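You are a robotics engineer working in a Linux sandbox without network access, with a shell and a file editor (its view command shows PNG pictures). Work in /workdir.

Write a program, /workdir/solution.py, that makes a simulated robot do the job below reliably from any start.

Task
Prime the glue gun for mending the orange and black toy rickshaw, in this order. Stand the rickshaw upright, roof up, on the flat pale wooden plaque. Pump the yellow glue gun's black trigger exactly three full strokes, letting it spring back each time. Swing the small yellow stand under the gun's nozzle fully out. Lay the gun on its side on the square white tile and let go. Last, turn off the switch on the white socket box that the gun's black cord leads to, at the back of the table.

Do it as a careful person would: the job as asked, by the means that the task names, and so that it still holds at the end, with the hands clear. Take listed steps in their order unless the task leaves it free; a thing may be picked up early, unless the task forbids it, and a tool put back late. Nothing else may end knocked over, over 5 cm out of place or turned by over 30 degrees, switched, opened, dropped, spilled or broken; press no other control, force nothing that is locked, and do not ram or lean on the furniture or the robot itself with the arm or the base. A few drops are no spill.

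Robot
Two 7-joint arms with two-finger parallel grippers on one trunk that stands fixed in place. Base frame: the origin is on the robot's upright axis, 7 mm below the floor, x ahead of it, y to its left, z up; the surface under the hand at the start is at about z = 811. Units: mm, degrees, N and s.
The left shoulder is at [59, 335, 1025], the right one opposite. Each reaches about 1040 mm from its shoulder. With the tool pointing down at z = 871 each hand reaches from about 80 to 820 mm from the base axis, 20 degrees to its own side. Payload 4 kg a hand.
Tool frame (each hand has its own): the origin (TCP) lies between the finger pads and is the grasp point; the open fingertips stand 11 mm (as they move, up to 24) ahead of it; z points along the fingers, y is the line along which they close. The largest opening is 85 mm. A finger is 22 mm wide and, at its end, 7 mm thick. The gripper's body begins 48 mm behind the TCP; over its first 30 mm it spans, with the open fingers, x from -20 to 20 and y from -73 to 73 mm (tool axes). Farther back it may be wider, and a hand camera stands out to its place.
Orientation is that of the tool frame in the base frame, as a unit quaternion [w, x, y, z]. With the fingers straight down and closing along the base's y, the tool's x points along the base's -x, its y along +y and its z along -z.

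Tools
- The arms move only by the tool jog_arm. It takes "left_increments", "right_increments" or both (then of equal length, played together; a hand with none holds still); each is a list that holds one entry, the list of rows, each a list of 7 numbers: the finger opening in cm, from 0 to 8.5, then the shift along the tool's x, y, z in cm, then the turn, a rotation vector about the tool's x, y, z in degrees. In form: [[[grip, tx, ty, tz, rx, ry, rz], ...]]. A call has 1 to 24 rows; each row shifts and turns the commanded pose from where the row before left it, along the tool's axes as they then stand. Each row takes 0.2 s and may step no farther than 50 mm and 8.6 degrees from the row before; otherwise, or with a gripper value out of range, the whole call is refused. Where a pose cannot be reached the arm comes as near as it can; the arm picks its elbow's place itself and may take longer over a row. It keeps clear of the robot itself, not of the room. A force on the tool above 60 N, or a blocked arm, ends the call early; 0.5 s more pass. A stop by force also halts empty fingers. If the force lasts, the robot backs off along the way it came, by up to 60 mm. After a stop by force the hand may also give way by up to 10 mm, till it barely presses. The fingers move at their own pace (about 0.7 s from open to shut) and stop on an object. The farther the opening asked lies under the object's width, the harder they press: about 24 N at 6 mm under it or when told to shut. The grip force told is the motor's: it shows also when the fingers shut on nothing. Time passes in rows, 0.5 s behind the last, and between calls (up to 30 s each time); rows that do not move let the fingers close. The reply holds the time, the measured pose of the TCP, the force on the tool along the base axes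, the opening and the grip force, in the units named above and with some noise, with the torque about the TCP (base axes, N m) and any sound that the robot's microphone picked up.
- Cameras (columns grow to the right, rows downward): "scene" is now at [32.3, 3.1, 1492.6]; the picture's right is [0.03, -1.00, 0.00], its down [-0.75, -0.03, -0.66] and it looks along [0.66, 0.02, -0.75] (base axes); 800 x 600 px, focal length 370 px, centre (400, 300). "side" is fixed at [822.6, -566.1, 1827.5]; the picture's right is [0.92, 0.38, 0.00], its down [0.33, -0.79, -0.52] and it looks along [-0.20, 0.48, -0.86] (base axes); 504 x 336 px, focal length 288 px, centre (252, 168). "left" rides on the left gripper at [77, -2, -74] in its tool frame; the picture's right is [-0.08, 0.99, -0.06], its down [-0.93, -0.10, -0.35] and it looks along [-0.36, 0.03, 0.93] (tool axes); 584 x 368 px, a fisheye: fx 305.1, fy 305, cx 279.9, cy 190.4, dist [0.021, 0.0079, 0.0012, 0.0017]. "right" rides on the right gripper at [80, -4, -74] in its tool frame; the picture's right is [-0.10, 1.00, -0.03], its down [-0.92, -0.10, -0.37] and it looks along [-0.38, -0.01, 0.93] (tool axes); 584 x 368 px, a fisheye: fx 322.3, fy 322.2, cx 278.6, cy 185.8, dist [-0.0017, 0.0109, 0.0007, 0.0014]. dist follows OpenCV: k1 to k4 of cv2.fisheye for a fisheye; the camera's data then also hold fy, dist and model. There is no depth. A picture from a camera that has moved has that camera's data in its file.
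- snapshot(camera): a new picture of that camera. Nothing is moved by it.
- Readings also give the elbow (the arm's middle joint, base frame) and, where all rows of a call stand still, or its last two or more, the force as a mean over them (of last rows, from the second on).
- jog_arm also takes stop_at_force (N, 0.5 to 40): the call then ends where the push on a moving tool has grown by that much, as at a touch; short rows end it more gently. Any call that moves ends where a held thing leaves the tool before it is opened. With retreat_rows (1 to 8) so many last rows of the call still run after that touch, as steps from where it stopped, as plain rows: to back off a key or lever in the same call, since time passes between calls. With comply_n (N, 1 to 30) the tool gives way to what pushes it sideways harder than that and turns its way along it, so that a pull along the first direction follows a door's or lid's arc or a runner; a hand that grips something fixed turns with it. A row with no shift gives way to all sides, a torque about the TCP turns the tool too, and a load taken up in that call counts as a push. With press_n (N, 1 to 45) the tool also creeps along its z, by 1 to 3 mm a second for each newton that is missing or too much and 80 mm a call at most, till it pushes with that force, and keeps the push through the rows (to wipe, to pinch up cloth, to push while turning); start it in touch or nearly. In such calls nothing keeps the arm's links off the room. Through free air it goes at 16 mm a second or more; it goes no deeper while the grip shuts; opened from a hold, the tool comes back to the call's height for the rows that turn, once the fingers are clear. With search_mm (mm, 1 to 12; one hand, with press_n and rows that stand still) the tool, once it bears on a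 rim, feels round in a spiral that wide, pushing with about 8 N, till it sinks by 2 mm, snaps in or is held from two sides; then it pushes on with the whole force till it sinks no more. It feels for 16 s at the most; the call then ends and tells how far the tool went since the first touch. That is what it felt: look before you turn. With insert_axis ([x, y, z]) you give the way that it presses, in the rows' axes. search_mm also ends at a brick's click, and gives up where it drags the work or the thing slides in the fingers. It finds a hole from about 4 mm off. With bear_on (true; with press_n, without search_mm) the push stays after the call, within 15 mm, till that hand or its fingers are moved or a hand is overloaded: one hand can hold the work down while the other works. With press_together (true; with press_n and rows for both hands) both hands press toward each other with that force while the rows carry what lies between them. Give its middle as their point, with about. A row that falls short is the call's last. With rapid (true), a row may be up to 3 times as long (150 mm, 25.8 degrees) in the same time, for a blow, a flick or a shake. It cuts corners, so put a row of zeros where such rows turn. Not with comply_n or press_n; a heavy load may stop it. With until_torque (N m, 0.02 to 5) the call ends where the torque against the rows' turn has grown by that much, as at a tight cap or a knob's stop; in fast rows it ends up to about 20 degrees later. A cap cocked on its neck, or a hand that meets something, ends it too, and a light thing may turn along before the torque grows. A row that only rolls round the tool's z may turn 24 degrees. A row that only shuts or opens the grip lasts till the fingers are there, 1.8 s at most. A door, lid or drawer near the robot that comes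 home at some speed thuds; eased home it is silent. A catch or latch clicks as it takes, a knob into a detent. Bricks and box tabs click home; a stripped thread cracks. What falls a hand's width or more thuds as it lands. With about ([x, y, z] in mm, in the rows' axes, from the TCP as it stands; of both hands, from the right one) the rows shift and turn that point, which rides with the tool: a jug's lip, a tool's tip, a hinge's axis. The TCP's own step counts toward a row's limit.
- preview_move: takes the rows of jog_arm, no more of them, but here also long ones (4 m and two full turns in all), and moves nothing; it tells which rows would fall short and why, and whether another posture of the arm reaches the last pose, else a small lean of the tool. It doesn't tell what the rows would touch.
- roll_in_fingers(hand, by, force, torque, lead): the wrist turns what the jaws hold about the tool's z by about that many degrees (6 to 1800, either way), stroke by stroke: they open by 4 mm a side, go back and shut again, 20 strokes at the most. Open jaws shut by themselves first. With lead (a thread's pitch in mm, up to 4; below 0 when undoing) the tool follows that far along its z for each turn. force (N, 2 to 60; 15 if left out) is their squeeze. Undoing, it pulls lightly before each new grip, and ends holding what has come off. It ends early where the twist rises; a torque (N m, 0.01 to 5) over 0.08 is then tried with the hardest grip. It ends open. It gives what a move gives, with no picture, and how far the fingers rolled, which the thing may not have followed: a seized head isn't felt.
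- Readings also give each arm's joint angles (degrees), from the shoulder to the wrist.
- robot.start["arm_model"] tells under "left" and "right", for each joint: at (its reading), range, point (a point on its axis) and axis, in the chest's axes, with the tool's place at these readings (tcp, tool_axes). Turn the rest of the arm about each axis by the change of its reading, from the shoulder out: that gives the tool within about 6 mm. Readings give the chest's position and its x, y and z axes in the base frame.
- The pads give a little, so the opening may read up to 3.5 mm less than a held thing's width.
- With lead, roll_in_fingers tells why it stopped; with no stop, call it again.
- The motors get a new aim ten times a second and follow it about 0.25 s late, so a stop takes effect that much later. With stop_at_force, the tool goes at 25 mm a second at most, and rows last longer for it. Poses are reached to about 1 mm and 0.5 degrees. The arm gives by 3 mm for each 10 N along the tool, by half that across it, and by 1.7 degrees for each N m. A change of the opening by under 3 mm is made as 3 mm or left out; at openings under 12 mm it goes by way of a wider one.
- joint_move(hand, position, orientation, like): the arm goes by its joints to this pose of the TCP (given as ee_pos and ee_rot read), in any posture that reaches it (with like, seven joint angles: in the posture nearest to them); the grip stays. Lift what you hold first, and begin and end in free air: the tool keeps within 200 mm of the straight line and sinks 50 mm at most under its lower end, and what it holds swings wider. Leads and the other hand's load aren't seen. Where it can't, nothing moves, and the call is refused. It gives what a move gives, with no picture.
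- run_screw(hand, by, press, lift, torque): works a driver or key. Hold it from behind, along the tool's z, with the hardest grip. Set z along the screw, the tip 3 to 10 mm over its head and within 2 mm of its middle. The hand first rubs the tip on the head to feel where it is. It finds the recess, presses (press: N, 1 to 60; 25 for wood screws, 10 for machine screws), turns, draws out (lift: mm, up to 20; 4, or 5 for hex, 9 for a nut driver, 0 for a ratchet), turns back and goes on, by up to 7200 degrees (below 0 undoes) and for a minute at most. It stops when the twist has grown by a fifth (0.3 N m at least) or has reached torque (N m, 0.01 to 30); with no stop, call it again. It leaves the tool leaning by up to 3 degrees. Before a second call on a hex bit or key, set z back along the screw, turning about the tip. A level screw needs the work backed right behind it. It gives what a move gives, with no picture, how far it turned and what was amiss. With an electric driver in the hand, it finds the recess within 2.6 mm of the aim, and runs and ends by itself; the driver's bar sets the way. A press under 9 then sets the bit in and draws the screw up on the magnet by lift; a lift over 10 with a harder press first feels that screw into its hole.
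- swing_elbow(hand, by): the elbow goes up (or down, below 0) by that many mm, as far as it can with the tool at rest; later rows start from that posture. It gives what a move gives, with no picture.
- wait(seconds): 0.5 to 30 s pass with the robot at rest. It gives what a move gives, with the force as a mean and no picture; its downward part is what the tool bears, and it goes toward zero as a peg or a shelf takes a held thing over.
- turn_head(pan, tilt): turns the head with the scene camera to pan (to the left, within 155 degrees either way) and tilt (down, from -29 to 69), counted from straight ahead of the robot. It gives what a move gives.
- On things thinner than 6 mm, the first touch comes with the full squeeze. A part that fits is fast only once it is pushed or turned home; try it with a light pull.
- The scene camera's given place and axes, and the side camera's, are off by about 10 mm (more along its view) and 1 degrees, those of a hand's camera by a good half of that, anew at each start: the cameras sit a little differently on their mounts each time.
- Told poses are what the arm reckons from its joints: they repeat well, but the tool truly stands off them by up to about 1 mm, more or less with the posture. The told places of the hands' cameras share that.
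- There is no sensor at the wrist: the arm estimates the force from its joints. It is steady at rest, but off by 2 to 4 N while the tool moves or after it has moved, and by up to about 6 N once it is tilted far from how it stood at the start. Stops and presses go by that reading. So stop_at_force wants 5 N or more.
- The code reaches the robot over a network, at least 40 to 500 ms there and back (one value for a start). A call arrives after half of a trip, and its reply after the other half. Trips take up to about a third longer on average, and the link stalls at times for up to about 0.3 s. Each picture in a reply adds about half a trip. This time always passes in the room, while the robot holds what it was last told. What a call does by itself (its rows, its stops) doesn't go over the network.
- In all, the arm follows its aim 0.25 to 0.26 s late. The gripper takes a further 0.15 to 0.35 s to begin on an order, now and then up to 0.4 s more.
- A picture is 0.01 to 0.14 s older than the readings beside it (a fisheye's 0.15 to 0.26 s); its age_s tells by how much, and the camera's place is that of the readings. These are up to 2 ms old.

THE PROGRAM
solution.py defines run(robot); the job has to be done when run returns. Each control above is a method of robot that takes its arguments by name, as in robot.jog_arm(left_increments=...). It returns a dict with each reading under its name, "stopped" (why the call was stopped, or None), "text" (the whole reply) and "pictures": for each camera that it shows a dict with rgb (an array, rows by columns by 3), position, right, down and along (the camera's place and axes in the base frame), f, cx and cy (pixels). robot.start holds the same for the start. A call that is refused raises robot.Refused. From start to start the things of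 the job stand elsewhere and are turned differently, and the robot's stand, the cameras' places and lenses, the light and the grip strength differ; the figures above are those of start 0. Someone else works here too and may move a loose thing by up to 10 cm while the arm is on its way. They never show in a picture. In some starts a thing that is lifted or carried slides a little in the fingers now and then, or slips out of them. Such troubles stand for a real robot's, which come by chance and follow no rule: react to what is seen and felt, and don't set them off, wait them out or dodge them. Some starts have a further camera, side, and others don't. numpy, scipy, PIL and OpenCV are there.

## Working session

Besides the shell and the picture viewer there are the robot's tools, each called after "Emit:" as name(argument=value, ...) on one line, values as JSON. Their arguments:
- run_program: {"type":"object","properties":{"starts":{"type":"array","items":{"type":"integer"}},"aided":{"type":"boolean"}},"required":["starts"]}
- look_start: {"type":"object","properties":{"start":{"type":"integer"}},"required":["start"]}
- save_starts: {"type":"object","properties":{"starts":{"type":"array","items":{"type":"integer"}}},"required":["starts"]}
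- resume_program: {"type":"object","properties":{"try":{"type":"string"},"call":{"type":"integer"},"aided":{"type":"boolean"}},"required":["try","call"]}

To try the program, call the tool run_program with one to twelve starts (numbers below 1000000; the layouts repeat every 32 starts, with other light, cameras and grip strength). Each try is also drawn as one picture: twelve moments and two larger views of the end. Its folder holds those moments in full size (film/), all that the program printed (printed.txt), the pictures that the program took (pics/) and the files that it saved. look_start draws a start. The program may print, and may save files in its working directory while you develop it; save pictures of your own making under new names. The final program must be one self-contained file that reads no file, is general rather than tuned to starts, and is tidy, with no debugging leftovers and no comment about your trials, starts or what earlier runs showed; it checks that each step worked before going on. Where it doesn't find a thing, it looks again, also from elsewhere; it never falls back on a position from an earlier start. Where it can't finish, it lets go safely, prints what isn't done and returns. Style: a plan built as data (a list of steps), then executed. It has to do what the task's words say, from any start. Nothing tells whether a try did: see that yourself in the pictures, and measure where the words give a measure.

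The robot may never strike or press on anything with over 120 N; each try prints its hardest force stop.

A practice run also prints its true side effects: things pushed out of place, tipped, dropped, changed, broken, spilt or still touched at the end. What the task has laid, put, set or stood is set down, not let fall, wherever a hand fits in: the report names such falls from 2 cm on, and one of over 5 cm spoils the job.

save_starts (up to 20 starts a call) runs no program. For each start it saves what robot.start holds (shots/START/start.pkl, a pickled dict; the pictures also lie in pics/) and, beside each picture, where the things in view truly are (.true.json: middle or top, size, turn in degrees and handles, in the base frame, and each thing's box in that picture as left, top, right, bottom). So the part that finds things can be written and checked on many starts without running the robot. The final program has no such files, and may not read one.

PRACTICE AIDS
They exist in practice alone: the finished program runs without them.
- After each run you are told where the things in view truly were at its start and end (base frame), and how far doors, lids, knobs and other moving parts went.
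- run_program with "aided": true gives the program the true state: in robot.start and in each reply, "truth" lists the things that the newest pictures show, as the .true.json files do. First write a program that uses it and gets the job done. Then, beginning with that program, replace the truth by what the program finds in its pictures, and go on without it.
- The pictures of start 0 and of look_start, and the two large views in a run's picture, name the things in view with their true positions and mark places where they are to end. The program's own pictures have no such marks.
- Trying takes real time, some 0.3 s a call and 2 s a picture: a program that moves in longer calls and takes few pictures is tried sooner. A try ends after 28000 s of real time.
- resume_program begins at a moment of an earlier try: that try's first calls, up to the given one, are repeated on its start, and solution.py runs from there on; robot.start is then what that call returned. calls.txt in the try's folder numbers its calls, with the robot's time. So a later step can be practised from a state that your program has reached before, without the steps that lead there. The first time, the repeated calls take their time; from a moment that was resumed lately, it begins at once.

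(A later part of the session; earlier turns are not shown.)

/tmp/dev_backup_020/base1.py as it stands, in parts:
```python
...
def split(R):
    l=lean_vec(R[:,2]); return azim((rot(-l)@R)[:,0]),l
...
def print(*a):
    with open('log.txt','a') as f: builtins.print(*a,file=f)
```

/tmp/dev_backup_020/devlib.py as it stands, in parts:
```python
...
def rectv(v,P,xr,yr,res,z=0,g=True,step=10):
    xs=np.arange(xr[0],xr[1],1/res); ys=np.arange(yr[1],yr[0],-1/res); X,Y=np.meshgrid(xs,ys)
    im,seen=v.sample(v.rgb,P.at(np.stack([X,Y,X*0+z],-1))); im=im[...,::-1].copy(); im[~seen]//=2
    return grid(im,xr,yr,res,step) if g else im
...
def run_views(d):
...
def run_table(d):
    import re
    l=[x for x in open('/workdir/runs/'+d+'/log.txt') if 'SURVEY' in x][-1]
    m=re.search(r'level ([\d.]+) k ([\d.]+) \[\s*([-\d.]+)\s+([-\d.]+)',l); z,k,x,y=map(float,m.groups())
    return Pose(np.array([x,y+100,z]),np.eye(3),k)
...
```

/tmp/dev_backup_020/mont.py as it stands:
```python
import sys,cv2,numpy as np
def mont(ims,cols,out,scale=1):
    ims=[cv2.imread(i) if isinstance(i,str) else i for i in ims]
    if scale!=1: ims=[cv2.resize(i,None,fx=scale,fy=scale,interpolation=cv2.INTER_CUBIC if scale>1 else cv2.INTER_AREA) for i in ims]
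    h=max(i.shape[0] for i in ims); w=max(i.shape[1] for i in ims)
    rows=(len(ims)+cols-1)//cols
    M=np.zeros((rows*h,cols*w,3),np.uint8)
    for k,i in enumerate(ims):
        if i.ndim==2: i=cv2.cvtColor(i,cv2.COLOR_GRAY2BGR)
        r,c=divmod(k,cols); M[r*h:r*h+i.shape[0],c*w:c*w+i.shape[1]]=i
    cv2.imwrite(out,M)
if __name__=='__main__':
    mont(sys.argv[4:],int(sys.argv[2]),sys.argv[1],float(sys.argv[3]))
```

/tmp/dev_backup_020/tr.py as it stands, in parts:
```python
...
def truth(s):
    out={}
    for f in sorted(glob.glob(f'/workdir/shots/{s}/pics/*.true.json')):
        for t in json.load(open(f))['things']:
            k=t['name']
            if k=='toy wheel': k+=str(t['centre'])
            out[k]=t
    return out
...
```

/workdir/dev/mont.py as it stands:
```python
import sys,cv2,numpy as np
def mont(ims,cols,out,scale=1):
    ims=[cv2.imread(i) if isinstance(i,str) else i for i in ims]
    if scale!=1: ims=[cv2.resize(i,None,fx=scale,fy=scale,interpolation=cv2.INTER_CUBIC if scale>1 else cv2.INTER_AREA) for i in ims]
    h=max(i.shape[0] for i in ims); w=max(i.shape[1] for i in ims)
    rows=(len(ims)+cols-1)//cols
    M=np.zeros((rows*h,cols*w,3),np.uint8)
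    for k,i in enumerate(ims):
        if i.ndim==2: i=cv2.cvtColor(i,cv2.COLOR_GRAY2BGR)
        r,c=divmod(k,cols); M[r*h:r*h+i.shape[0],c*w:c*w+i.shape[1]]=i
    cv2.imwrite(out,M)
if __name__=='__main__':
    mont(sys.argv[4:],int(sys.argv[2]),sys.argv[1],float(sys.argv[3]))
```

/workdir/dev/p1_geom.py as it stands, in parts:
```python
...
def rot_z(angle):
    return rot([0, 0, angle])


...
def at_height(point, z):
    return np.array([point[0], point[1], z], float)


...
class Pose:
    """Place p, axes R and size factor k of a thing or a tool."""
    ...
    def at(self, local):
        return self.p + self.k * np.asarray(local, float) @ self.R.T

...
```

```bash
cd /workdir && cat dev/p2_vision.py
```

```text
# ---------------------------------------------------------------- colours

def ramp(value, zero, one):
    return np.clip((value - zero) / (one - zero), 0, 1)


def colour_maps(rgb):
    """For each colour, how well each pixel (0 to 1) fits it, after white balance."""
    image = cv2.GaussianBlur(rgb.astype(np.float32), (0, 0), 0.6) + 1
    value = image.max(2)
    clipped = ramp(image, 238, 252)
    glare = 12 * clipped[..., 0]  # where red is clipped, warm colours drift toward yellow
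    pale = image.min(2) > 0.68 * value
    image /= np.median(image[pale & (value >= np.percentile(value[pale], 65))], axis=0) if pale.any() else 255
    image += clipped * (image.max(2, keepdims=True) - image)
    hue, saturation, value = cv2.split(cv2.cvtColor(image, cv2.COLOR_RGB2HSV))
    vivid = ramp(saturation * value, 0.12, 0.3)
    yellow = ramp(hue, 31, 39) * ramp(hue, 72, 62) * ramp(saturation, 0.3, 0.65) * vivid
    orange = ramp(hue, 12, 20) * ramp(hue - glare, 54, 44) * ramp(saturation, 0.3, 0.7) * vivid
    wood = ramp(hue, 15, 25) * ramp(hue - glare, 65, 52) * ramp(saturation * value, 0.1, 0.22) * ramp(saturation, 0.72, 0.55)
    black = ramp(value, 0.5, 0.2)
    return {
        "yellow": yellow,
        "orange": orange,
        "black": black,
        "dark": 1.5 * (1 - value),
        "toy": np.maximum(orange, black),
        "wood": wood * ramp(value, 0.45, 0.75),
        "white": ramp(saturation, 0.26, 0.17) * ramp(value, 0.5, 0.7),
        "plain": ramp(saturation, 0.45, 0.3) * ramp(value, 0.25, 0.4),
        "log": np.log(image + 0.05),
    }


# ---------------------------------------------------------------- shapes

def loft(squareness, *sections):
    """A convex body through rounded sections, each given as x, least y, most y, least z, most z."""
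    angle = np.linspace(0, 2 * np.pi, 16, endpoint=False)
    ring = np.column_stack([np.cos(angle), np.sin(angle)])
    ring = (np.sign(ring) * abs(ring).round(9) ** (2 / squareness) + 1) / 2
    return np.array([[x, y0 + u * (y1 - y0), z0 + v * (z1 - z0)] for x, y0, y1, z0, z1 in sections for u, v in ring])


def box(xs, ys, zs):
    return np.array([[x, y, z] for x in xs for y in ys for z in zs], float)


@dataclass(eq=False)
class Shape:
    """A thing as convex parts of given colours. The first colour is the one it is searched by."""
    name: str
    layers: dict
    rest: float           # height of its origin above what it lies on
    face: float           # height above its origin at which it shows best from above
    period: float = 360   # turn after which it looks the same
    roll: float = 0       # how it leans at rest
    slack: tuple = (1, 0.2)  # how far its height and tilt may be from those at rest
    sure: float = 0.72    # share of its rim that has to agree for a fit to be trusted by itself

    def resting(self, place, yaw, level, k):
        return Pose(at_height(place, level + self.rest * k), rot_z(yaw) @ rot([self.roll, 0, 0]), k)

    def lowest(self, pose):
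        return min(pose.at(part)[:, 2].min() for parts in self.layers.values() for part in parts)


# x runs toward the nozzle, y down the handle, z out of the side that lies up
GUN = Shape("glue gun", {"yellow": [
    loft(3, (-86, -67, -47, -5, 5), (-83, -71.5, -40.5, -12, 12), (-70, -75.5, -30, -16.5, 16.5),
         (-20, -75, -26.5, -15.5, 15.5), (20, -74, -30, -15.5, 15.5), (70, -71.5, -37.5, -14, 14),
         (87.5, -67, -50, -8.5, 8.5), (92.5, -64, -50, -6, 6)),
    loft(3, (-34, -75, -25.5, -13, 13), (-15, -75, -35, -13, 13))[:, [1, 0, 2]],
    loft(3, (-15, -75, -35, -13, 13), (55, -95, -58, -12, 12), (61, -94.5, -61, -8, 8))[:, [1, 0, 2]],
]}, rest=20, face=3, slack=(8, 8))

RICKSHAW_HOOD = [
    loft(4, (-44.5, -24.5, 24.5, 19.5, 25), (-38, -26, 26, 19, 29), (-10, -26.5, 26.5, 19.5, 31),
         (20, -26, 26, 19, 30), (38.5, -23.5, 23.5, 19, 28)),
    loft(12, (-46, -23.5, 23.5, 2, 22), (-16, -23.5, 23.5, 10.5, 25)),
    loft(12, (36, -24, 24, 3.5, 24.5), (47.5, -20, 20, 0.5, 7)),
]
RICKSHAW_BODY = loft(8, (-48.5, -25, 25, -28.5, -1), (-10, -26, 26, -30.5, 0), (30.5, -24.5, 24.5, -29.5, 0),
                     (45.5, -16, 16, -20.5, 5))
RICKSHAW = Shape("rickshaw", {"orange": RICKSHAW_HOOD, "toy": [np.concatenate([*RICKSHAW_HOOD, RICKSHAW_BODY])]},
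                 rest=31.5, face=21, roll=-5, slack=(6, 3))

PLAQUE = Shape("plaque", {"wood": [loft(12, (-6.5, -74, 74, -53, 53), (6.5, -74, 74, -53, 53))[:, [1, 2, 0]]]},
               rest=6.5, face=3, period=180, sure=0.85)
TILE = Shape("tile", {"white": [box((-53, 53), (-53, 53), (2.5, 3.5))]}, rest=3.5, face=3, period=90, sure=0.9)

# the origin is on the face plate, in the middle of the rocker; x runs toward ON and y toward the plug
SOCKET = Shape("socket box", {"black": [box((-17, 17), (65, 100), (0, 24))]}, rest=51, face=0)

# in the tool frame: the pads of the wide open fingers and the links behind them
FINGERS = Shape("fingers", {"dark": [part * [1, side, 1] for side in (1, -1) for part in (
    box((-9.3, 9.6), (41.9, 50), (-29, 9.3)),
    np.concatenate([box((-7.5, 7.5), (46, 49.7), [2]), box((-7.5, 7.5), (46, 51.6), (-29, -3))]))]}, rest=0, face=0)


# ---------------------------------------------------------------- fitting shapes to pictures

def outline(eye, pose, parts, spacing=3.0):
    """Points along the rim of the parts as the eye sees them, with outward normals, in the pose's frame."""
    eye = pose.local(eye)
    along = unit(-eye)
    right = unit(np.cross(along, np.eye(3)[np.argmin(abs(along))]))
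    axes = np.column_stack([right, np.cross(along, right), along])

    def flatten(points):
        seen = (points - eye) @ axes
        return (seen[:, :2] / np.maximum(seen[:, 2:], 1.0) * length(eye)).astype(np.float32)

    rims = [part[cv2.convexHull(flatten(part), returnPoints=False)[:, 0]] for part in parts]
    walls = [unit(np.cross(np.roll(rim, -1, 0) - rim, rim - eye)) for rim in rims]
    points, normals = [], []
    for rim, wall in zip(rims, walls):
        edges = np.roll(rim, -1, 0) - rim
        ends = np.cumsum(np.linalg.norm(edges, axis=1))
        marks = np.arange(spacing / 2, ends[-1], spacing)
        edge = np.searchsorted(ends, marks)
        spots = rim[edge] + edges[edge] - unit(edges[edge]) * (ends[edge] - marks)[:, None]
        free = np.ones(len(spots), bool)
        for other in walls:
            if other is not wall:
                free &= ((spots - eye) @ other.T).max(1) > 0.5
        points.append(spots[free])
        normals.append(wall[edge][free])
    return np.concatenate(points), np.concatenate(normals)


def edge_offsets(view, colour, points, normals, span):
    """How far along each normal the picture shows the edge, how clearly, and whether the place is in view."""
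    pixel = np.linalg.norm(points - view.eye, axis=1).mean() / view.focal[0]
    steps = np.arange(-span - 4 * pixel, span + 4 * pixel, pixel / 3)
    line = points[:, None] + normals[:, None] * steps[:, None]
    profile, seen = view.sample(view.colours["log" if colour == "white" else colour], line)
    slope = -ndimage.gaussian_filter1d(profile, 3, axis=1, order=1) * 10
    drop = np.minimum(edge_strength(slope), 1.5) if colour == "white" else slope
    seen = ndimage.minimum_filter1d(seen, 13, axis=1)
    best = np.argmax(drop * seen / (1 + (steps / (span + pixel)) ** 2), axis=1)
    rows = np.arange(len(points))
    clear = ramp(drop[rows, best], 0.12, 0.4) * seen[rows, best] * (abs(steps[best]) < span + 3 * pixel)
    return steps[best], clear, seen[:, len(steps) // 2], pixel


def edge_strength(slope):
    """The step in log colour as one number; a change of tint counts more than one of brightness."""
    grey = slope.mean(-1)
    return np.hypot(3 * grey, 14 * np.linalg.norm(slope - grey[..., None], axis=-1))


def find_edges(views, shape, pose, span):
    """For all rim points in view: the point on the shape, the edge seen, its normal, its clearness, a pixel's size."""
    found = []
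    for view in views:
        for colour, parts in shape.layers.items():
            local, normals = outline(view.eye, pose, parts)
            points, normals = pose.at(local), normals @ pose.R.T
            offsets, clear, seen, pixel = edge_offsets(view, colour, points, normals, span)
            table = np.column_stack([local, points + normals * offsets[:, None], normals, clear,
                                     np.full(len(local), max(pixel, 0.6)), np.full(len(local), 1 / len(local))])
            found.append(table[seen])
    table = np.concatenate(found)
    return table[:, :3], table[:, 3:6], table[:, 6:9], table[:, 9], table[:, 10], table[:, 11].sum() / len(shape.layers)


def fit(views, shape, guess, slack=None, size_slack=0.0, spans=(14, 9, 5, 3, 2)):
    """The pose near the guess that puts the shape's rim on the edges seen, and the share of the rim that agrees."""
    rise, tilt = slack or shape.slack
    spread = np.array([spans[0], spans[0], rise, tilt, tilt, spans[0], size_slack])

    def posed(x):
        change = x * spread
        return Pose(guess.p + change[:3], rot(change[3:6]) @ guess.R, guess.k * (1 + change[6]))

    def residuals(x, local, edges, normals, clear, pixel, tolerance):
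        errors = ((posed(x).at(local) - edges) * normals).sum(1) / tolerance
        return np.concatenate([0.4 * clear * tolerance / pixel * np.sign(errors) * np.sqrt(np.log1p(errors ** 2)), x])

    x = np.zeros(7)
    for span in spans:
        local, edges, normals, clear, pixel, in_view = find_edges(views, shape, posed(x), span)
        if in_view < 0.25:
            return guess, 0.0
        x = least_squares(residuals, x, args=(local, edges, normals, clear, pixel, np.maximum(pixel, span / 3)),
                          max_nfev=8).x
    agrees = (clear > 0.5) & (abs(((posed(x).at(local) - edges) * normals).sum(1)) < 1.2 + pixel)
    return posed(x), float(np.average(agrees, weights=1 / pixel))


# ---------------------------------------------------------------- searching pictures

CELL = 3.0  # step of the grids that are searched


def footprint(shape):
    """The shape's first colour as seen from above, on a grid centred on its origin."""
    parts = next(iter(shape.layers.values()))
    half = int(max(abs(part[:, :2]).max() for part in parts) / CELL) + 6
    mask = np.zeros((2 * half + 1, 2 * half + 1), np.uint8)
    for part in parts:
        cv2.fillConvexPoly(mask, cv2.convexHull(np.round(part[:, :2] / CELL + half).astype(np.int32)), 1)
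    return mask


def colour_likeness(view, shape, points):
    """High where the shape's colour fills its footprint and ends around it."""
    colour, seen = view.sample(view.colours[next(iter(shape.layers))], points)
    inside = footprint(shape)
    around = cv2.dilate(inside, np.ones((9, 9), np.uint8)) - inside
    return cv2.filter2D(colour * seen, -1, inside / inside.sum() - around / around.sum())


def tile_likeness(view, shape, points):
    """High where four straight edges of the tile's length enclose plain white."""
    log, seen = view.sample(view.colours["log"], points)
    white = view.sample(view.colours["white"], points)[0]
    half = round(shape.layers["white"][0].max() / CELL)
    blur = max(1.0, length(view.eye - points.mean((0, 1))) / view.focal[0] / CELL)
    sides, busy = [], 0
    for axis in (0, 1):
        slope = ndimage.gaussian_filter1d(log, blur, axis=axis, order=1) * 3.3 * blur
        busy = busy + np.minimum(edge_strength(slope), 1)
        slope /= np.maximum(edge_strength(slope), 1)[..., None]
        halves = ndimage.maximum_filter1d(edge_strength(ndimage.uniform_filter1d(slope, half, axis=1 - axis)), 3, axis)
        line = np.minimum(np.roll(halves, half // 2, 1 - axis), np.roll(halves, -(half // 2), 1 - axis)) * seen
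        sides += [np.roll(line, half, axis), np.roll(line, -half, axis)]
    plain = ndimage.uniform_filter(white * seen * ramp(busy, 1.2, 0.4), 2 * half - 5)
    return np.prod(np.array(sides) + 0.02, axis=0) ** 0.25 * plain ** 2


def search(view, shape, likeness, zone, half, count=6):
    """The likeliest resting poses of a shape, with their scores, within half of the zone's place on the table."""
    grid = level_grid(np.array([0, 0, shape.rest + shape.face]), half / zone.k, CELL)
    peaks = []
    for yaw in np.arange(0, shape.period, min(10, shape.period / 24)):
        points = replace(zone, R=rot_z(yaw)).at(grid)
        score = likeness(view, shape, points)
        rows, columns = np.nonzero((score == ndimage.maximum_filter(score, 15)) & (score > 0.05))
        peaks += [(float(score[r, c]), shape.resting(points[r, c], yaw, zone.p[2], zone.k)) for r, c in zip(rows, columns)]
    best = []
    for score, pose in sorted(peaks, key=lambda peak: -peak[0]):
        if len(best) < count and all(length(pose.p - other.p) > 35 or abs(wrap(pose.yaw - other.yaw, shape.period)) > 100
                                     for _, other in best):
            best.append((score, pose))
    return best


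# ---------------------------------------------------------------- the switch

def plate_marks(lit):
    """Shades of the face plate round the rocker, a cell to the mm: the seam, the two words and the lamp."""
    x, y = np.moveaxis(level_grid(np.zeros(3), 40, 1)[..., :2], -1, 0)
    shade = np.zeros(x.shape, np.float32)
    shade[abs(y - 36.5) < 1] = -1
    shade[(abs(x - 30.5) < 4) & (abs(y) < 8.5)] = -0.5
    shade[(abs(x + 30.5) < 4) & (abs(y) < 11.5)] = -0.5
    shade[np.hypot(x, y + 28.7) < 4] = 0.6 if lit else -0.4
    return shade


def detail(image, blur):
    return cv2.GaussianBlur(image, (0, 0), blur) - cv2.GaussianBlur(image, (0, 0), 4 * blur)


def socket_likeness(view, shape, points):
    """High where a black plug sits beside a white plate with the switch's marks."""
    plug = ndimage.maximum_filter(colour_likeness(view, shape, points + 12 * UP), 5)
    red, seen = view.sample(view.colours["log"][..., 0].copy(), points)
    white = ndimage.uniform_filter(view.sample(view.colours["plain"], points)[0] * seen, round(60 / CELL))
    marks = detail(plate_marks(True), CELL)[1::round(CELL), 1::round(CELL)]
    match = np.pad(cv2.matchTemplate(np.clip(detail(red, 1), -0.08, 0.08), marks, cv2.TM_CCOEFF_NORMED), len(marks) // 2)
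    return np.sqrt(np.maximum(plug, 0) * np.maximum(match, 0)) * white


def fit_switch(views, guess, lit=True):
    """The pose of the socket box that puts the plate's marks on those seen, and how well they agree."""
    grid = level_grid(np.zeros(3), 40, 1)
    reds = [view.colours["log"][..., 0].copy() for view in views]

    def posed(x):
        return replace(guess, p=guess.p + x[:3], R=rot_z(x[3]) @ guess.R)

    def mismatch(x, marks, blur):
        agreement = [unit(detail(view.sample(red, posed(x).at(grid))[0], blur).ravel()) @ marks
                     for view, red in zip(views, reds)]
        return (x[2] / 60) ** 2 - np.mean(agreement)

    x = np.zeros(4)
    for blur in (3.0, 1.5):
        best = minimize(mismatch, x, args=(unit(detail(plate_marks(lit), blur).ravel()), blur), method="Nelder-Mead",
                        options={"initial_simplex": x + blur * np.eye(5, 4), "xatol": 0.1, "fatol": 1e-3})
        x = best.x
    return posed(x), -float(best.fun)


# ---------------------------------------------------------------- finding things

def locate(views, shape, zone, half, size_slack=0.0):
    """Search one view after the other for a thing that all of them bear out; None if there is none."""
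    likeness = {TILE: tile_likeness, SOCKET: socket_likeness}.get(shape, colour_likeness)
    for view in views:
        rated = []
        for score, guess in search(view, shape, likeness, zone, half):
            if shape is SOCKET:
                pose, agreement = fit_switch(views, guess)
                merit = 2.5 * score * agreement * fit(views, shape, pose, spans=(5, 3))[1]
            else:
                pose, agreement = fit(views, shape, guess, size_slack=size_slack)
                merit = score * agreement ** 2
            rated.append((merit, pose))
        merit, pose = max(rated, key=lambda entry: entry[0], default=(0, None))
        note("locate", shape.name, view.camera, [round(entry[0], 2) for entry in rated])  # DEV
        if merit > 0.42:
            return pose
    return None


def finger_anchor(views, hand):
    """Ties a hand's camera to its open fingers, which stand out in the mean of its views. The hand is that of the last."""
    mean = views[-1].showing(np.mean([view.rgb for view in views], axis=0))
    shown, agreement = max((fit([mean], FINGERS, hand.shifted(depth * mean.axes[:, 2]), slack=(10, 0.3), spans=(9, 5, 3, 1.5, 1, 0.7))
                            for depth in (0, -10, 10)), key=lambda result: result[1])
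    note("anchor", hand.local(shown.p), agreement)  # DEV
    return [(views[-1], hand.p, shown.p)] if agreement > 0.55 else []


STAND_PIVOT = np.array([60, -38.5, 0])
STAND_OUT = 140  # direction in the gun's frame of the stand when it is fully out


def stand_angle(view, gun):
    """The direction in which the stand points in the gun's frame; None if it is not seen."""
    angles = np.arange(20.0, 175.0)
    spokes = STAND_PIVOT + np.array([[radius * toward(a) for radius in range(22, 30)] for a in angles])
    yellow, seen = view.sample(view.colours["yellow"], gun.at(spokes))
    band = ndimage.uniform_filter1d((yellow * seen).mean(1), 13)
    contrast = band[16:-16] - np.maximum(band[:-32], band[32:])
    return float(angles[16 + np.argmax(contrast)]) if contrast.max() > 0.25 else None


def trigger_is_out(view, gun):
    """Whether the trigger fills the place where its front lies when it has sprung back."""
    black, seen = view.sample(view.colours["black"], gun.at(box((-12, -10), (-18, -14, -10), [4])))
    return not seen.any() or black[seen].mean() > 0.4
```

Emit:
resume_program(try="021_start3", call=54, aided=true)

```text
start 3: the program ran to its end; ended at 138 s after 26 calls; force stops 0; side effects: the hand isn't clear of glue gun; picture: runs/024_start3/film.png
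truly, at the start (base frame, mm): toy rickshaw middle [498.0, 342.0, 818.0], turned -108.0 degrees; wooden plaque middle [334.0, 516.0, 792.0], turned -6.0 degrees; glue gun trigger middle [598.0, 0.0, 808.0], slid to -0.0 (shut 0.0, open 15.0); glue gun stand middle [680.0, -8.0, 817.0], turned to 0.0 degrees (shut 0.0, open 80.0); glue gun middle [615.0, 16.0, 809.0], turned 3.0 degrees; ceramic tile middle [269.0, -93.0, 790.0], turned -84.0 degrees; socket switch middle [878.0, -488.0, 839.0], turned to 10.0 degrees (shut -10.0, open 10.0); rear axle middle [538.0, -200.0, 799.0], turned to 0.0 degrees (shut 0.0, open 360.0); toy truck middle [544.0, -237.0, 812.0], turned -82.0 degrees; front axle middle [548.0, -270.0, 799.0], turned to 0.0 degrees (shut 0.0, open 360.0); glue gun cord middle [561.0, -282.0, 793.0]; clay pot middle [559.0, -383.0, 822.0], turned -94.0 degrees; clay saucer middle [701.0, -32.0, 793.0], turned -94.0 degrees; yellow paint jar middle [682.0, 53.0, 806.0], turned -154.0 degrees; red paint jar middle [692.0, 85.0, 806.0], turned -122.0 degrees; blue paint jar middle [716.0, 56.0, 806.0], turned -164.0 degrees
truly, at the end (base frame, mm): toy rickshaw middle [332.0, 518.0, 830.0], turned 171.0 degrees; wooden plaque middle [334.0, 516.0, 792.0], turned -6.0 degrees; glue gun trigger middle [587.0, 5.0, 802.0], slid to -0.0 (shut 0.0, open 15.0); glue gun stand middle [670.0, -6.0, 803.0], turned to 0.0 degrees (shut 0.0, open 80.0); glue gun middle [605.0, 20.0, 802.0], turned 1.0 degrees; ceramic tile middle [269.0, -93.0, 790.0], turned -84.0 degrees; socket switch middle [878.0, -488.0, 839.0], turned to 10.0 degrees (shut -10.0, open 10.0); rear axle middle [538.0, -200.0, 799.0], turned to 0.0 degrees (shut 0.0, open 360.0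); toy truck middle [544.0, -237.0, 812.0], turned -82.0 degrees; front axle middle [548.0, -270.0, 799.0], turned to 0.0 degrees (shut 0.0, open 360.0); yellow paint jar middle [682.0, 53.0, 806.0], turned -154.0 degrees; glue gun cord middle [559.0, -279.0, 793.0]; red paint jar middle [692.0, 85.0, 806.0], turned -122.0 degrees; blue paint jar middle [716.0, 56.0, 806.0], turned -164.0 degrees; orange paint jar middle [727.0, 88.0, 806.0], turned -129.0 degrees; clay saucer middle [750.0, -21.0, 793.0], turned -98.0 degrees
truly, parts that move: glue gun trigger slides from 0 (shut) to 15 (open) mm: -0 at the start, -0 to 14.7 on the way, -0 at the end; glue gun stand turns from 0 (shut) to 80 (open) degrees: 0 at the start, 0 to 0 on the way, 0 at the end; socket switch turns from -10 (shut) to 10 (open) degrees: 10 at the start, 10 to 10 on the way, 10 at the end; rear axle turns from 0 (shut) to 360 (open) degrees: 0 at the start, 0 to 0 on the way, 0 at the end; front axle turns from 0 (shut) to 360 (open) degrees: 0 at the start, 0 to 0 on the way, 0 at the end
```

```bash
cd /workdir && grep -E "RES|heard" runs/024_start3/log.txt | cut -c1-220
```

```text
 113.3 RES start -0.0 w 85.0 0.1 gun [615.0, 16.0, 809.0] 3.0 7 778.0 s [701.0, -32.0] -0.2
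 116.1 RES pinch 6.9 w 69.8 35.0 gun [620.0, 15.0, 809.0] 3.0 6 779.0 s [711.0, -32.0] -0.8
 117.3       heard: click
 119.0 RES   sq 14.7 w 61.6 52.6 gun [620.0, 16.0, 810.0] 3.0 5 783.0 s [716.0, -32.0] -1.0
 120.6 RES   open -0.0 w 85.0 0.1 gun [612.0, 18.0, 808.0] 3.0 6 779.0 s [717.0, -32.0] 0.1
 123.3 RES pinch -0.0 w 70.6 37.4 gun [612.0, 19.0, 807.0] 3.0 5 779.0 s [731.0, -32.0] 1.3
 124.7       heard: click
 126.4 RES   sq 14.7 w 61.2 44.0 gun [617.0, 19.0, 806.0] 2.0 4 780.0 s [738.0, -33.0] -0.2
 128.2 RES   open -0.0 w 84.6 0.1 gun [609.0, 19.0, 805.0] 2.0 4 780.0 s [744.0, -33.0] -0.5
 131.7 RES pinch 4.4 w 72.9 24.9 gun [611.0, 19.0, 805.0] 2.0 3 780.0 s [746.0, -30.0] 1.4
 133.4       heard: click
 135.0 RES   sq 14.7 w 61.2 46.4 gun [613.0, 19.0, 803.0] 1.0 2 781.0 s [750.0, -21.0] -0.1
 137.4 RES   open -0.0 w 85.0 0.0 gun [605.0, 20.0, 802.0] 1.0 2 782.0 s [750.0, -21.0] -0.4
```

View /workdir/runs/024_start3/film.png

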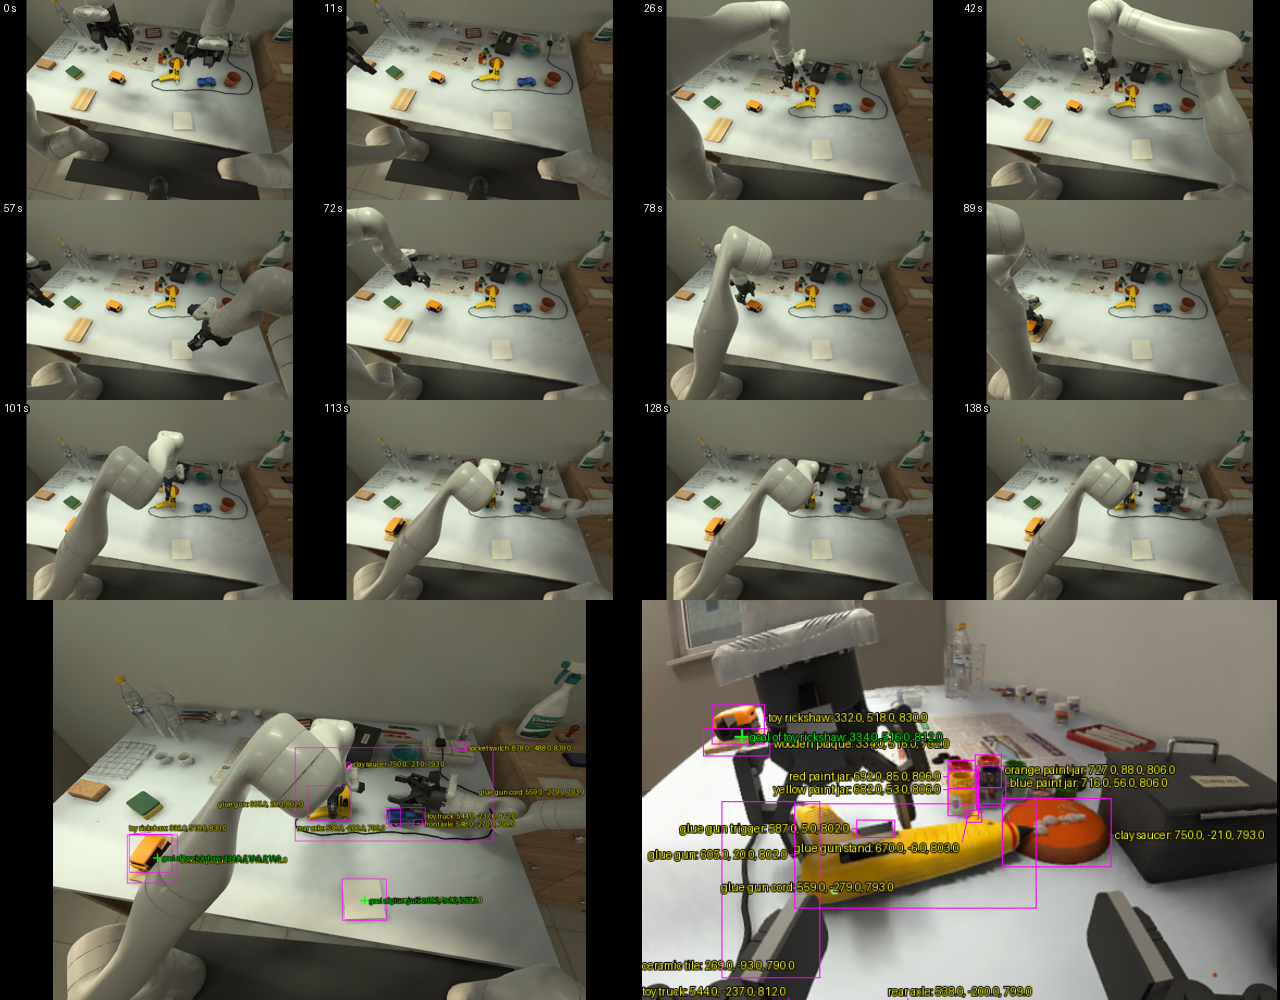

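```bash
cd /workdir && cat dev/strip.py; cat dev/x_cord.py; cat dev/devlib.py | head -80; grep -E "=====|scene" runs/021_start3/log.txt | cut -c1-80 | tr '\n' ';'
```

```text
exec(open('/workdir/dev/devlib.py').read())
# strip.py RUN cx cy half t0 t1 [max]: scene views from above
d=sys.argv[1]; cx,cy,h,t0,t1=map(float,sys.argv[2:7]); n=int(sys.argv[7]) if len(sys.argv)>7 else 4
V=[v for v in run_views(d) if v.camera=='scene' and t0<=v.t<=t1][:n]; T=run_table(d); P=Pose(np.array([cx,cy,T.p[2]]),rot_z(-90)); ims=[]
for v in V:
    v.hidden[:]=False; im=rectv(v,P,(-h,h),(-h,h),150/h,g=False); cv2.putText(im,f'{v.t}',(3,15),0,0.5,(0,0,255),1); ims.append(im)
mont(ims,4,sys.argv[8] if len(sys.argv)>8 else '/tmp/m.png')
def true_gun():
    T=_D['truth']; g=T['glue gun']; ex=unit(-np.array(T['glue gun trigger']['axis'])); ez=np.array(T['glue gun stand']['axis']); ez=unit(ez-ex*(ex@ez))
    return Pose(np.array(g['centre']),np.c_[ex,np.cross(ez,ex),ez],g['size'][0]/223)
def run(robot):
    job=Job(robot); body=job.body; note_reply(robot.start); hand=job.hand; hand.grip=21.6
    body.right.move(Pose(np.array([420,-270,930.]),tool_axes(125,60,125))); body.right.look()
    job.held=GUN; job.width=37; job.places[GUN]=g0=true_gun(); k=g0.k
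    yaw,lift=-85,16
    t0=np.array(_D['truth']['ceramic tile']['centre']); top=t0+3.5*UP
    def G(yaw,p): return Pose(p-k*rot_z(yaw)@[-15,-24,-16],rot_z(yaw),k)
    here=at_height(g0.at([-15,-24,-16]),top[2]+lift)
    job.carry(G(yaw,here))
    for f,yaw,h in ((0.6,-100,lift),(0.8,-110,lift),(1,-110,lift),(1,-110,3)):
        job.carry(G(yaw,at_height(here+f*(top-here),top[2]+h))); job.glance(); body.right.look()
        note('RES',yaw,h,np.array(_D['truth']['ceramic tile']['centre'])-t0,_D['truth']['glue gun']['foot_top_z'],_D['truth']['glue gun']['tilt'],hand.reading('joint angles'))
import sys,glob,pickle,time,os
sys.path.insert(0,'/workdir/dev')
import numpy as np, cv2
np.set_printoptions(precision=1,suppress=True,linewidth=170)
from mont import mont
from cam import grid
VERB=[False]
def note(*a):
    if VERB[0]: print('   ',*a)
for f in sorted(glob.glob('/workdir/dev/p[0-9]_*.py')): exec(compile(open(f).read(),f,'exec'))
def survey(d,cal=True):
    D=pickle.load(open(d+'/shots.pkl','rb'))
    M={c:np.zeros(6) for c in('left','right','scene','side')}
    tz=None
    if cal: M,tz=pickle.load(open(d+'/cal.pkl','rb'))
    V=[]
    for s in D['shots']:
        v=View(s['cam'],s,M[s['cam']]); v.tag=s['tag']; v.hand=s['hand']; v.width=s['width']; V.append(v)
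    return V,D['truth'],M,tz
def true_gun(T):
    g=T['glue gun']; ex=unit(-np.array(T['glue gun trigger']['axis'])); ez=np.array(T['glue gun stand']['axis']); ez=unit(ez-ex*(ex@ez))
    return Pose(np.array(g['centre']),np.c_[ex,np.cross(ez,ex),ez],g['size'][0]/223)
def rectv(v,P,xr,yr,res,z=0,g=True,step=10):
    xs=np.arange(xr[0],xr[1],1/res); ys=np.arange(yr[1],yr[0],-1/res); X,Y=np.meshgrid(xs,ys)
    im,seen=v.sample(v.rgb,P.at(np.stack([X,Y,X*0+z],-1))); im=im[...,::-1].copy(); im[~seen]//=2
    return grid(im,xr,yr,res,step) if g else im
def tipz_(w): return 11+np.sqrt(57.15**2-(w/2-4.9)**2)-43.04
def gripper_(w):
    t=tipz_(w); h=w/2; out=[]
    for s in(1,-1):
        out.append(np.r_[box((-13,13),(h-2,h+9),[t+1]),box((-15,15),(h-2,h+24),[t-45])]*[1,s,1])
        out.append(np.r_[box((-20,20),(h-4,h+32),[t-40]),box((-22,22),(0,max(45,h+34)),[-70])]*[1,s,1])
    return out
def mask(v):
    if v.hand is None: return
    H=Pose(*v.hand); m=np.zeros(v.hidden.shape,np.uint8)
    for part in gripper_(v.width): cv2.fillConvexPoly(m,cv2.convexHull(v.project(H.at(part)).astype(np.int32)),1)
    v.hidden=m>0
NAMES={'glue gun':'glue gun','rickshaw':'toy rickshaw','plaque':'wooden plaque','tile':'ceramic tile'}

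import json
from PIL import Image
def run_views(d):
    d='/workdir/runs/'+d; recs=[]
    with open(d+'/views.pkl','rb') as f:
        while True:
            try: recs.append(pickle.load(f))
            except EOFError: break
    files=[p for p in sorted(glob.glob(d+'/pics/*.png'),key=lambda p:int(os.path.basename(p).split('_')[0])) if not os.path.basename(p).startswith('000_')]
    assert len(files)==len(recs),(len(files),len(recs))
    V=[]
    for p,r in zip(files,recs):
        j=json.load(open(p[:-4]+'.json')); j['rgb']=np.array(Image.open(p).convert('RGB'))
        v=View(r['camera'],j,r['mount']); v.t=r['t']; v.truth=r['truth']; v.file=p
        v.hidden=np.unpackbits(r['hidden'])[:v.hidden.size].reshape(v.hidden.shape)>0; V.append(v)
    for v in V: v.mount=[w.mount for w in V if w.camera==v.camera][-1]
    return V
def run_table(d):
    import re
    l=[x for x in open('/workdir/runs/'+d+'/log.txt') if 'SURVEY' in x][-1]
    m=re.search(r'level ([\d.]+) k ([\d.]+) \[\s*([-\d.]+)\s+([-\d.]+)',l); z,k,x,y=map(float,m.groups())
    return Pose(np.array([x,y+100,z]),np.eye(3),k)
def shot(s):
    """Start view of a saved start, the truth, and the table zone."""
    from tr import truth
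    st=pickle.load(open(f'/workdir/shots/{s}/start.pkl','rb')); T=truth(s)
    class R: start=st
    body=Body(R); v=View('scene',st['pictures']['scene'],np.zeros(6))
    for arm in body.arms: v.hide([arm.pose.at(part) for part in finger_parts(arm.width)]+arm.bulk())
    g=T['glue gun']; k=g['size'][0]/223
    t=T.get('ceramic tile'); z=t['centre'][2]-3.5*k
    return v,T,Pose(np.array([g['centre'][0],g['centre'][1]+100,z]),np.eye(3),k)
   0.0 ===== find the things on the table;  12.2   view 0 scene;  12.2 locate glue gun scene [0.55, 0.14, 0.1, 0.05, 0.05, 0.04];  46.2 locate glue gun scene [0.61, 0.11, 0.06, 0.08, 0.03, 0.03];  46.2 SURVEY guess 840.53 level 786.36 k 0.99 [614.9  15.1 811.4] yaw 3.4 tilt ;  46.2   view 7 scene;  46.2 locate tile scene [0.94, 0.16, 0.16, 0.08, 0.19, 0.04];  60.5   view 9 scene;  60.5 locate plaque scene [0.93, 0.15, 0.0, 0.04, 0.0, 0.0];  67.9   view 11 scene;  67.9 locate rickshaw scene [0.58, 0.72, 0.2, 0.21, 0.09, 0.1];  71.8 ===== stand the rickshaw on the plaque;  75.9   view 14 scene;  88.7   view 17 scene;  96.9   view 19 scene;  96.9 ===== pump the trigger three full strokes; 101.3   view 21 scene; 152.8 ===== swing the stand fully out; 154.2   view 27 scene; 184.1 ===== lay the glue gun on the tile; 190.3   view 34 scene; 199.6   view 36 scene; 199.6 locate tile scene [0.06, 0.02, 0.02, 0.04, 0.02, 0.02]; 199.6 ===== turn off the switch on the socket box; 208.2   view 37 scene; 208.2 locate socket box scene [0.33, 0.25, 0.75, 0.06, 0.08, 0.07];
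```

```bash
cd /workdir && cat > /tmp/a.py <<'E'
exec(open('/workdir/dev/devlib.py').read())
ims=[]
for d in ('021_start3','021_start1','021_start7','022_start11'):
    V=[v for v in run_views(d) if v.camera=='scene']; T=run_table(d)
    g=V[0].truth['glue gun']; G=Pose(at_height(np.array(g['centre']),T.p[2]),rot_z(g['yaw']))
    P=Pose(G.at([-160,-110,0]),rot_z(g['yaw']-90))
    L=[float(l.split()[0]) for l in open(f'/workdir/runs/{d}/log.txt') if '===== lay' in l][0]
    S=[V[0]]+[v for v in V if v.t>L][:1]+[V[-1]]
    for v in S:
        v.hidden[:]=False; ims.append(rectv(v,P,(-340,400),(-300,250),0.5,g=False))
mont(ims,3,'/tmp/m.png')
E
python3 /tmp/a.py
```

```text
(no output)
```

View /tmp/m.png

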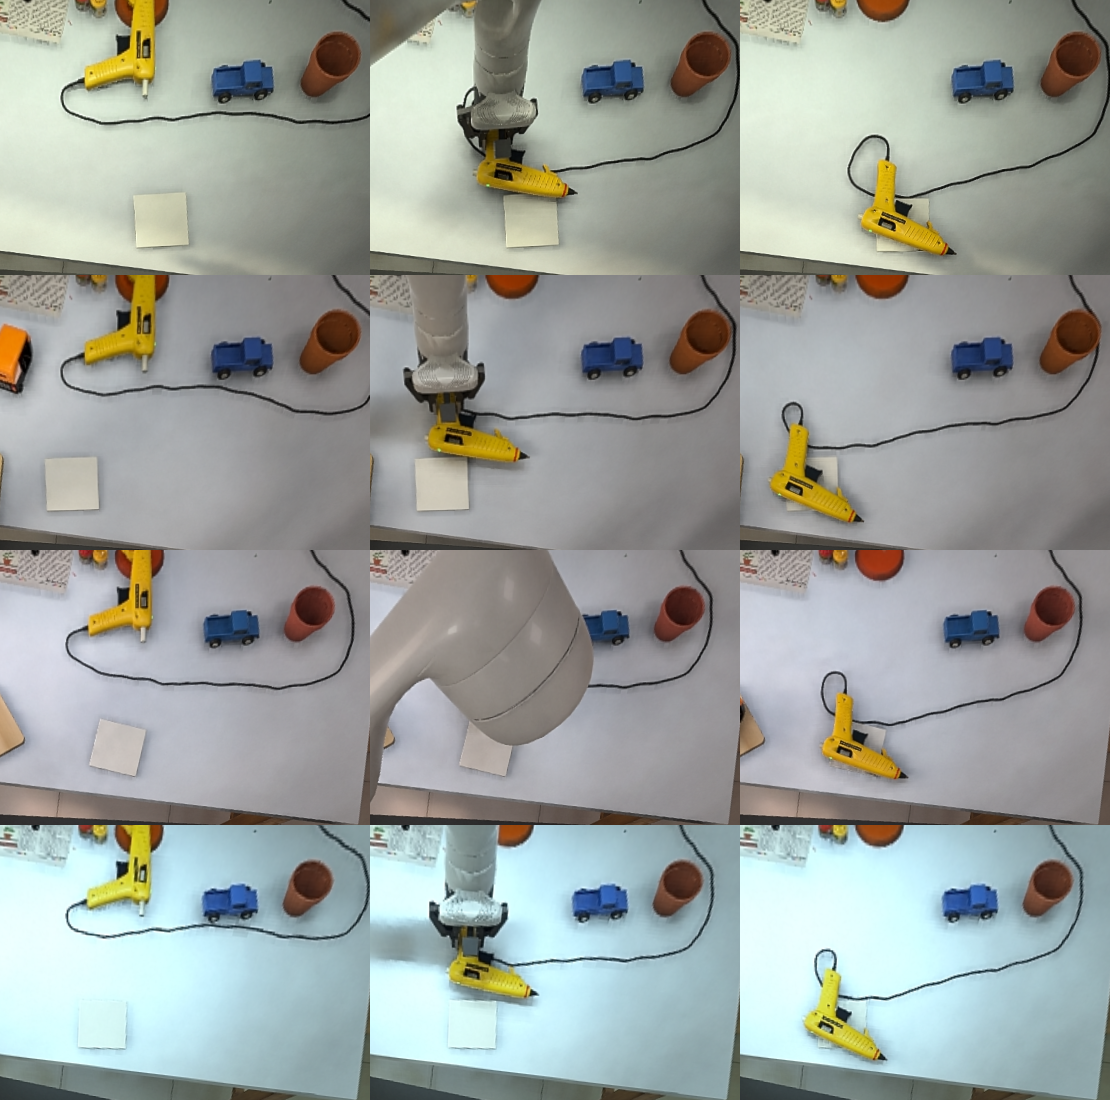

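```bash
cd /workdir && cat > /tmp/a.py <<'E'
exec(open('/workdir/dev/devlib.py').read())
ims=[]
for d in ('022_start8','022_start12'):
    V=[v for v in run_views(d) if v.camera=='scene']; T=run_table(d)
    g=V[0].truth['glue gun']; G=Pose(at_height(np.array(g['centre']),T.p[2]),rot_z(g['yaw']))
    P=Pose(G.at([-160,-110,0]),rot_z(g['yaw']-90))
    L=[float(l.split()[0]) for l in open(f'/workdir/runs/{d}/log.txt') if '===== lay' in l][0]
    A=[v for v in V if v.t>L]
    print(d,g['yaw'],g['centre'],[(v.t,v.truth['ceramic tile']['centre'][:2]) for v in V[:1]+A])
    S=[V[0]]+A[:4]+[V[-1]]
    S+= [S[-1]]*(6-len(S))
    for v in S:
        v.hidden[:]=False; im=rectv(v,P,(-340,400),(-330,220),0.5,g=False); cv2.putText(im,f'{v.t}',(3,15),0,0.5,(0,0,255),1); ims.append(im)
mont(ims,3,'/tmp/m.png')
E
python3 /tmp/a.py
```

```text
022_start8 -31.0 [870.0, 2.0, 767.0] [(15.4, [527.0, 53.0]), (298.4, [527.0, 53.0]), (309.9, [466.0, 37.0]), (314.1, [466.0, 37.0])]
022_start12 7.0 [584.0, 53.0, 728.0] [(12.3, [316.0, -13.0]), (215.7, [316.0, -13.0]), (225.3, [275.0, -25.0]), (229.1, [275.0, -25.0]), (243.4, [274.0, -25.0]), (247.4, [274.0, -25.0]), (256.8, [251.0, -34.0]), (260.8, [251.0, -34.0]), (275.5, [251.0, -34.0]), (279.3, [251.0, -34.0]), (288.9, [233.0, -42.0]), (298.0, [233.0, -42.0])]
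```

View /tmp/m.png

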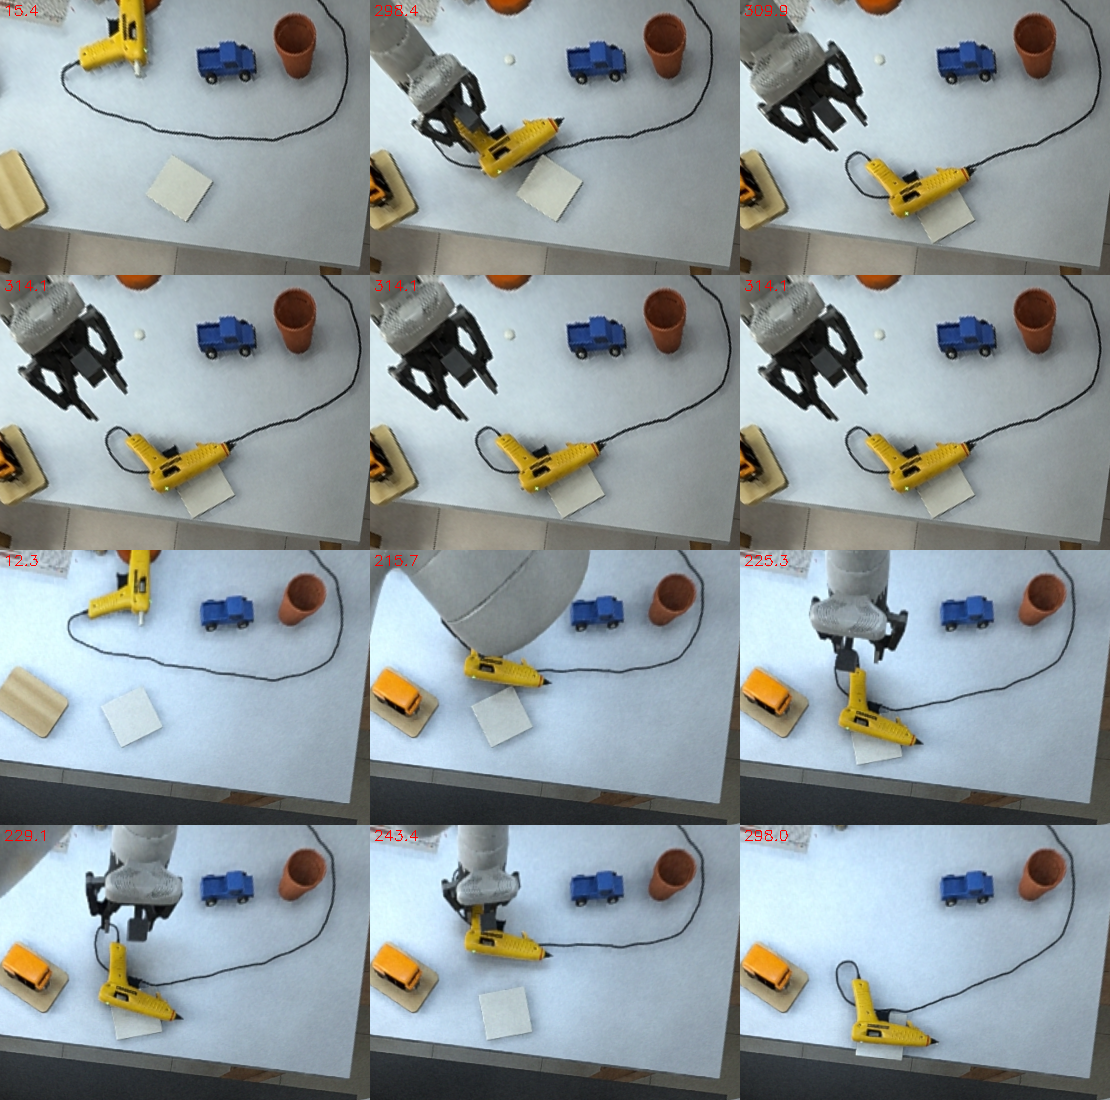

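```bash
cd /workdir; for s in 8 12; do grep -E "=====|TROUBLE|SURVEY" runs/022_start$s/log.txt | cut -c1-130; done; cat dev/sec.sh; grep -n "" runs/022_start12/calls.txt | awk 'NR>=108 && NR<=135' | cut -c1-90
```

```text
   0.0 ===== find the things on the table
  55.1 SURVEY guess 752.55 level 746.49 k 0.91 [869.    1.7 769.7] yaw -31.1 tilt 6.7 ERR [-1.  -0.3  2.7] -0.1 0.5 k 0.990 {'scen
  89.8 ===== stand the rickshaw on the plaque
 117.9 ===== pump the trigger three full strokes
 135.4 TROUBLE the left hand stopped on its way: stopped in row 6 (left hand): the held thing left the tool; the commanded pose is
 139.6 ===== pump the trigger three full strokes
 156.6 TROUBLE the left hand stopped on its way: stopped in row 3 (left hand): the held thing left the tool; the commanded pose is
 160.8 ===== pump the trigger three full strokes
 256.3 ===== swing the stand fully out
 290.3 ===== lay the glue gun on the tile
 309.9 ===== lay the glue gun on the tile
 327.1 TROUBLE the left hand stopped on its way: stopped in row 6 (left hand): the held thing left the tool; the commanded pose is
 331.4 ===== lay the glue gun on the tile
 331.4 TROUBLE the glue gun is out of reach
 331.4 ===== lay the glue gun on the tile
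 331.4 TROUBLE the glue gun is out of reach
 331.4 ===== lay the glue gun on the tile
 331.4 TROUBLE the glue gun is out of reach
 331.4 ===== lay the glue gun on the tile
 331.4 TROUBLE the glue gun is out of reach
   0.0 ===== find the things on the table
  48.8 SURVEY guess 658.16 level 707.31 k 0.87 [583.8  52.3 728.4] yaw 7.1 tilt 6.8 ERR [-0.2 -0.7  0.4] 0.1 0.2 k 1.005 {'scene':
  82.2 ===== stand the rickshaw on the plaque
 110.4 ===== pump the trigger three full strokes
 175.2 ===== swing the stand fully out
 208.4 ===== lay the glue gun on the tile
 225.3 ===== lay the glue gun on the tile
 256.8 ===== lay the glue gun on the tile
 288.9 ===== turn off the switch on the socket box
#!/bin/bash
# sec.sh RUN FROM_T TO_T : log lines in a time window
awk -v a=$2 -v b=$3 '$1>=a && $1<=b' /workdir/runs/$1/log.txt | grep -v ' view ' | sed 's/ {.*//; s/  */ /g; s/\[ /[/g; s/ \]/]/g; s/\. / /g; s/\.\]/]/g; s/stopped in row [0-9]* ([a-z]* hand): //; s/glue gun/gun/; s/toy rickshaw/toy/; s/ceramic //; s/ k [01].[0-9]*//' | cut -c2-${4:-125}
108:108 208.4 s jog_arm
109:109 208.7 s snapshot
110:110 208.9 s snapshot
111:111 212.9 s jog_arm
112:112 213.9 s jog_arm
113:113 215.7 s jog_arm
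114:114 215.8 s snapshot
115:115 216.1 s snapshot
116:116 218.5 s jog_arm
117:117 219.8 s jog_arm
118:118 221.7 s jog_arm
119:119 223.2 s jog_arm
120:120 225.3 s jog_arm
121:121 225.5 s snapshot
122:122 225.8 s snapshot
123:123 229.1 s jog_arm
124:124 229.3 s snapshot
125:125 229.6 s snapshot
126:126 231.6 s jog_arm
127:127 231.8 s snapshot
128:128 235.3 s jog_arm
129:129 237.1 s jog_arm
130:130 238.4 s jog_arm
131:131 241.7 s jog_arm
132:132 243.4 s jog_arm
133:133 243.6 s snapshot
134:134 243.8 s snapshot
135:135 247.4 s jog_arm
```

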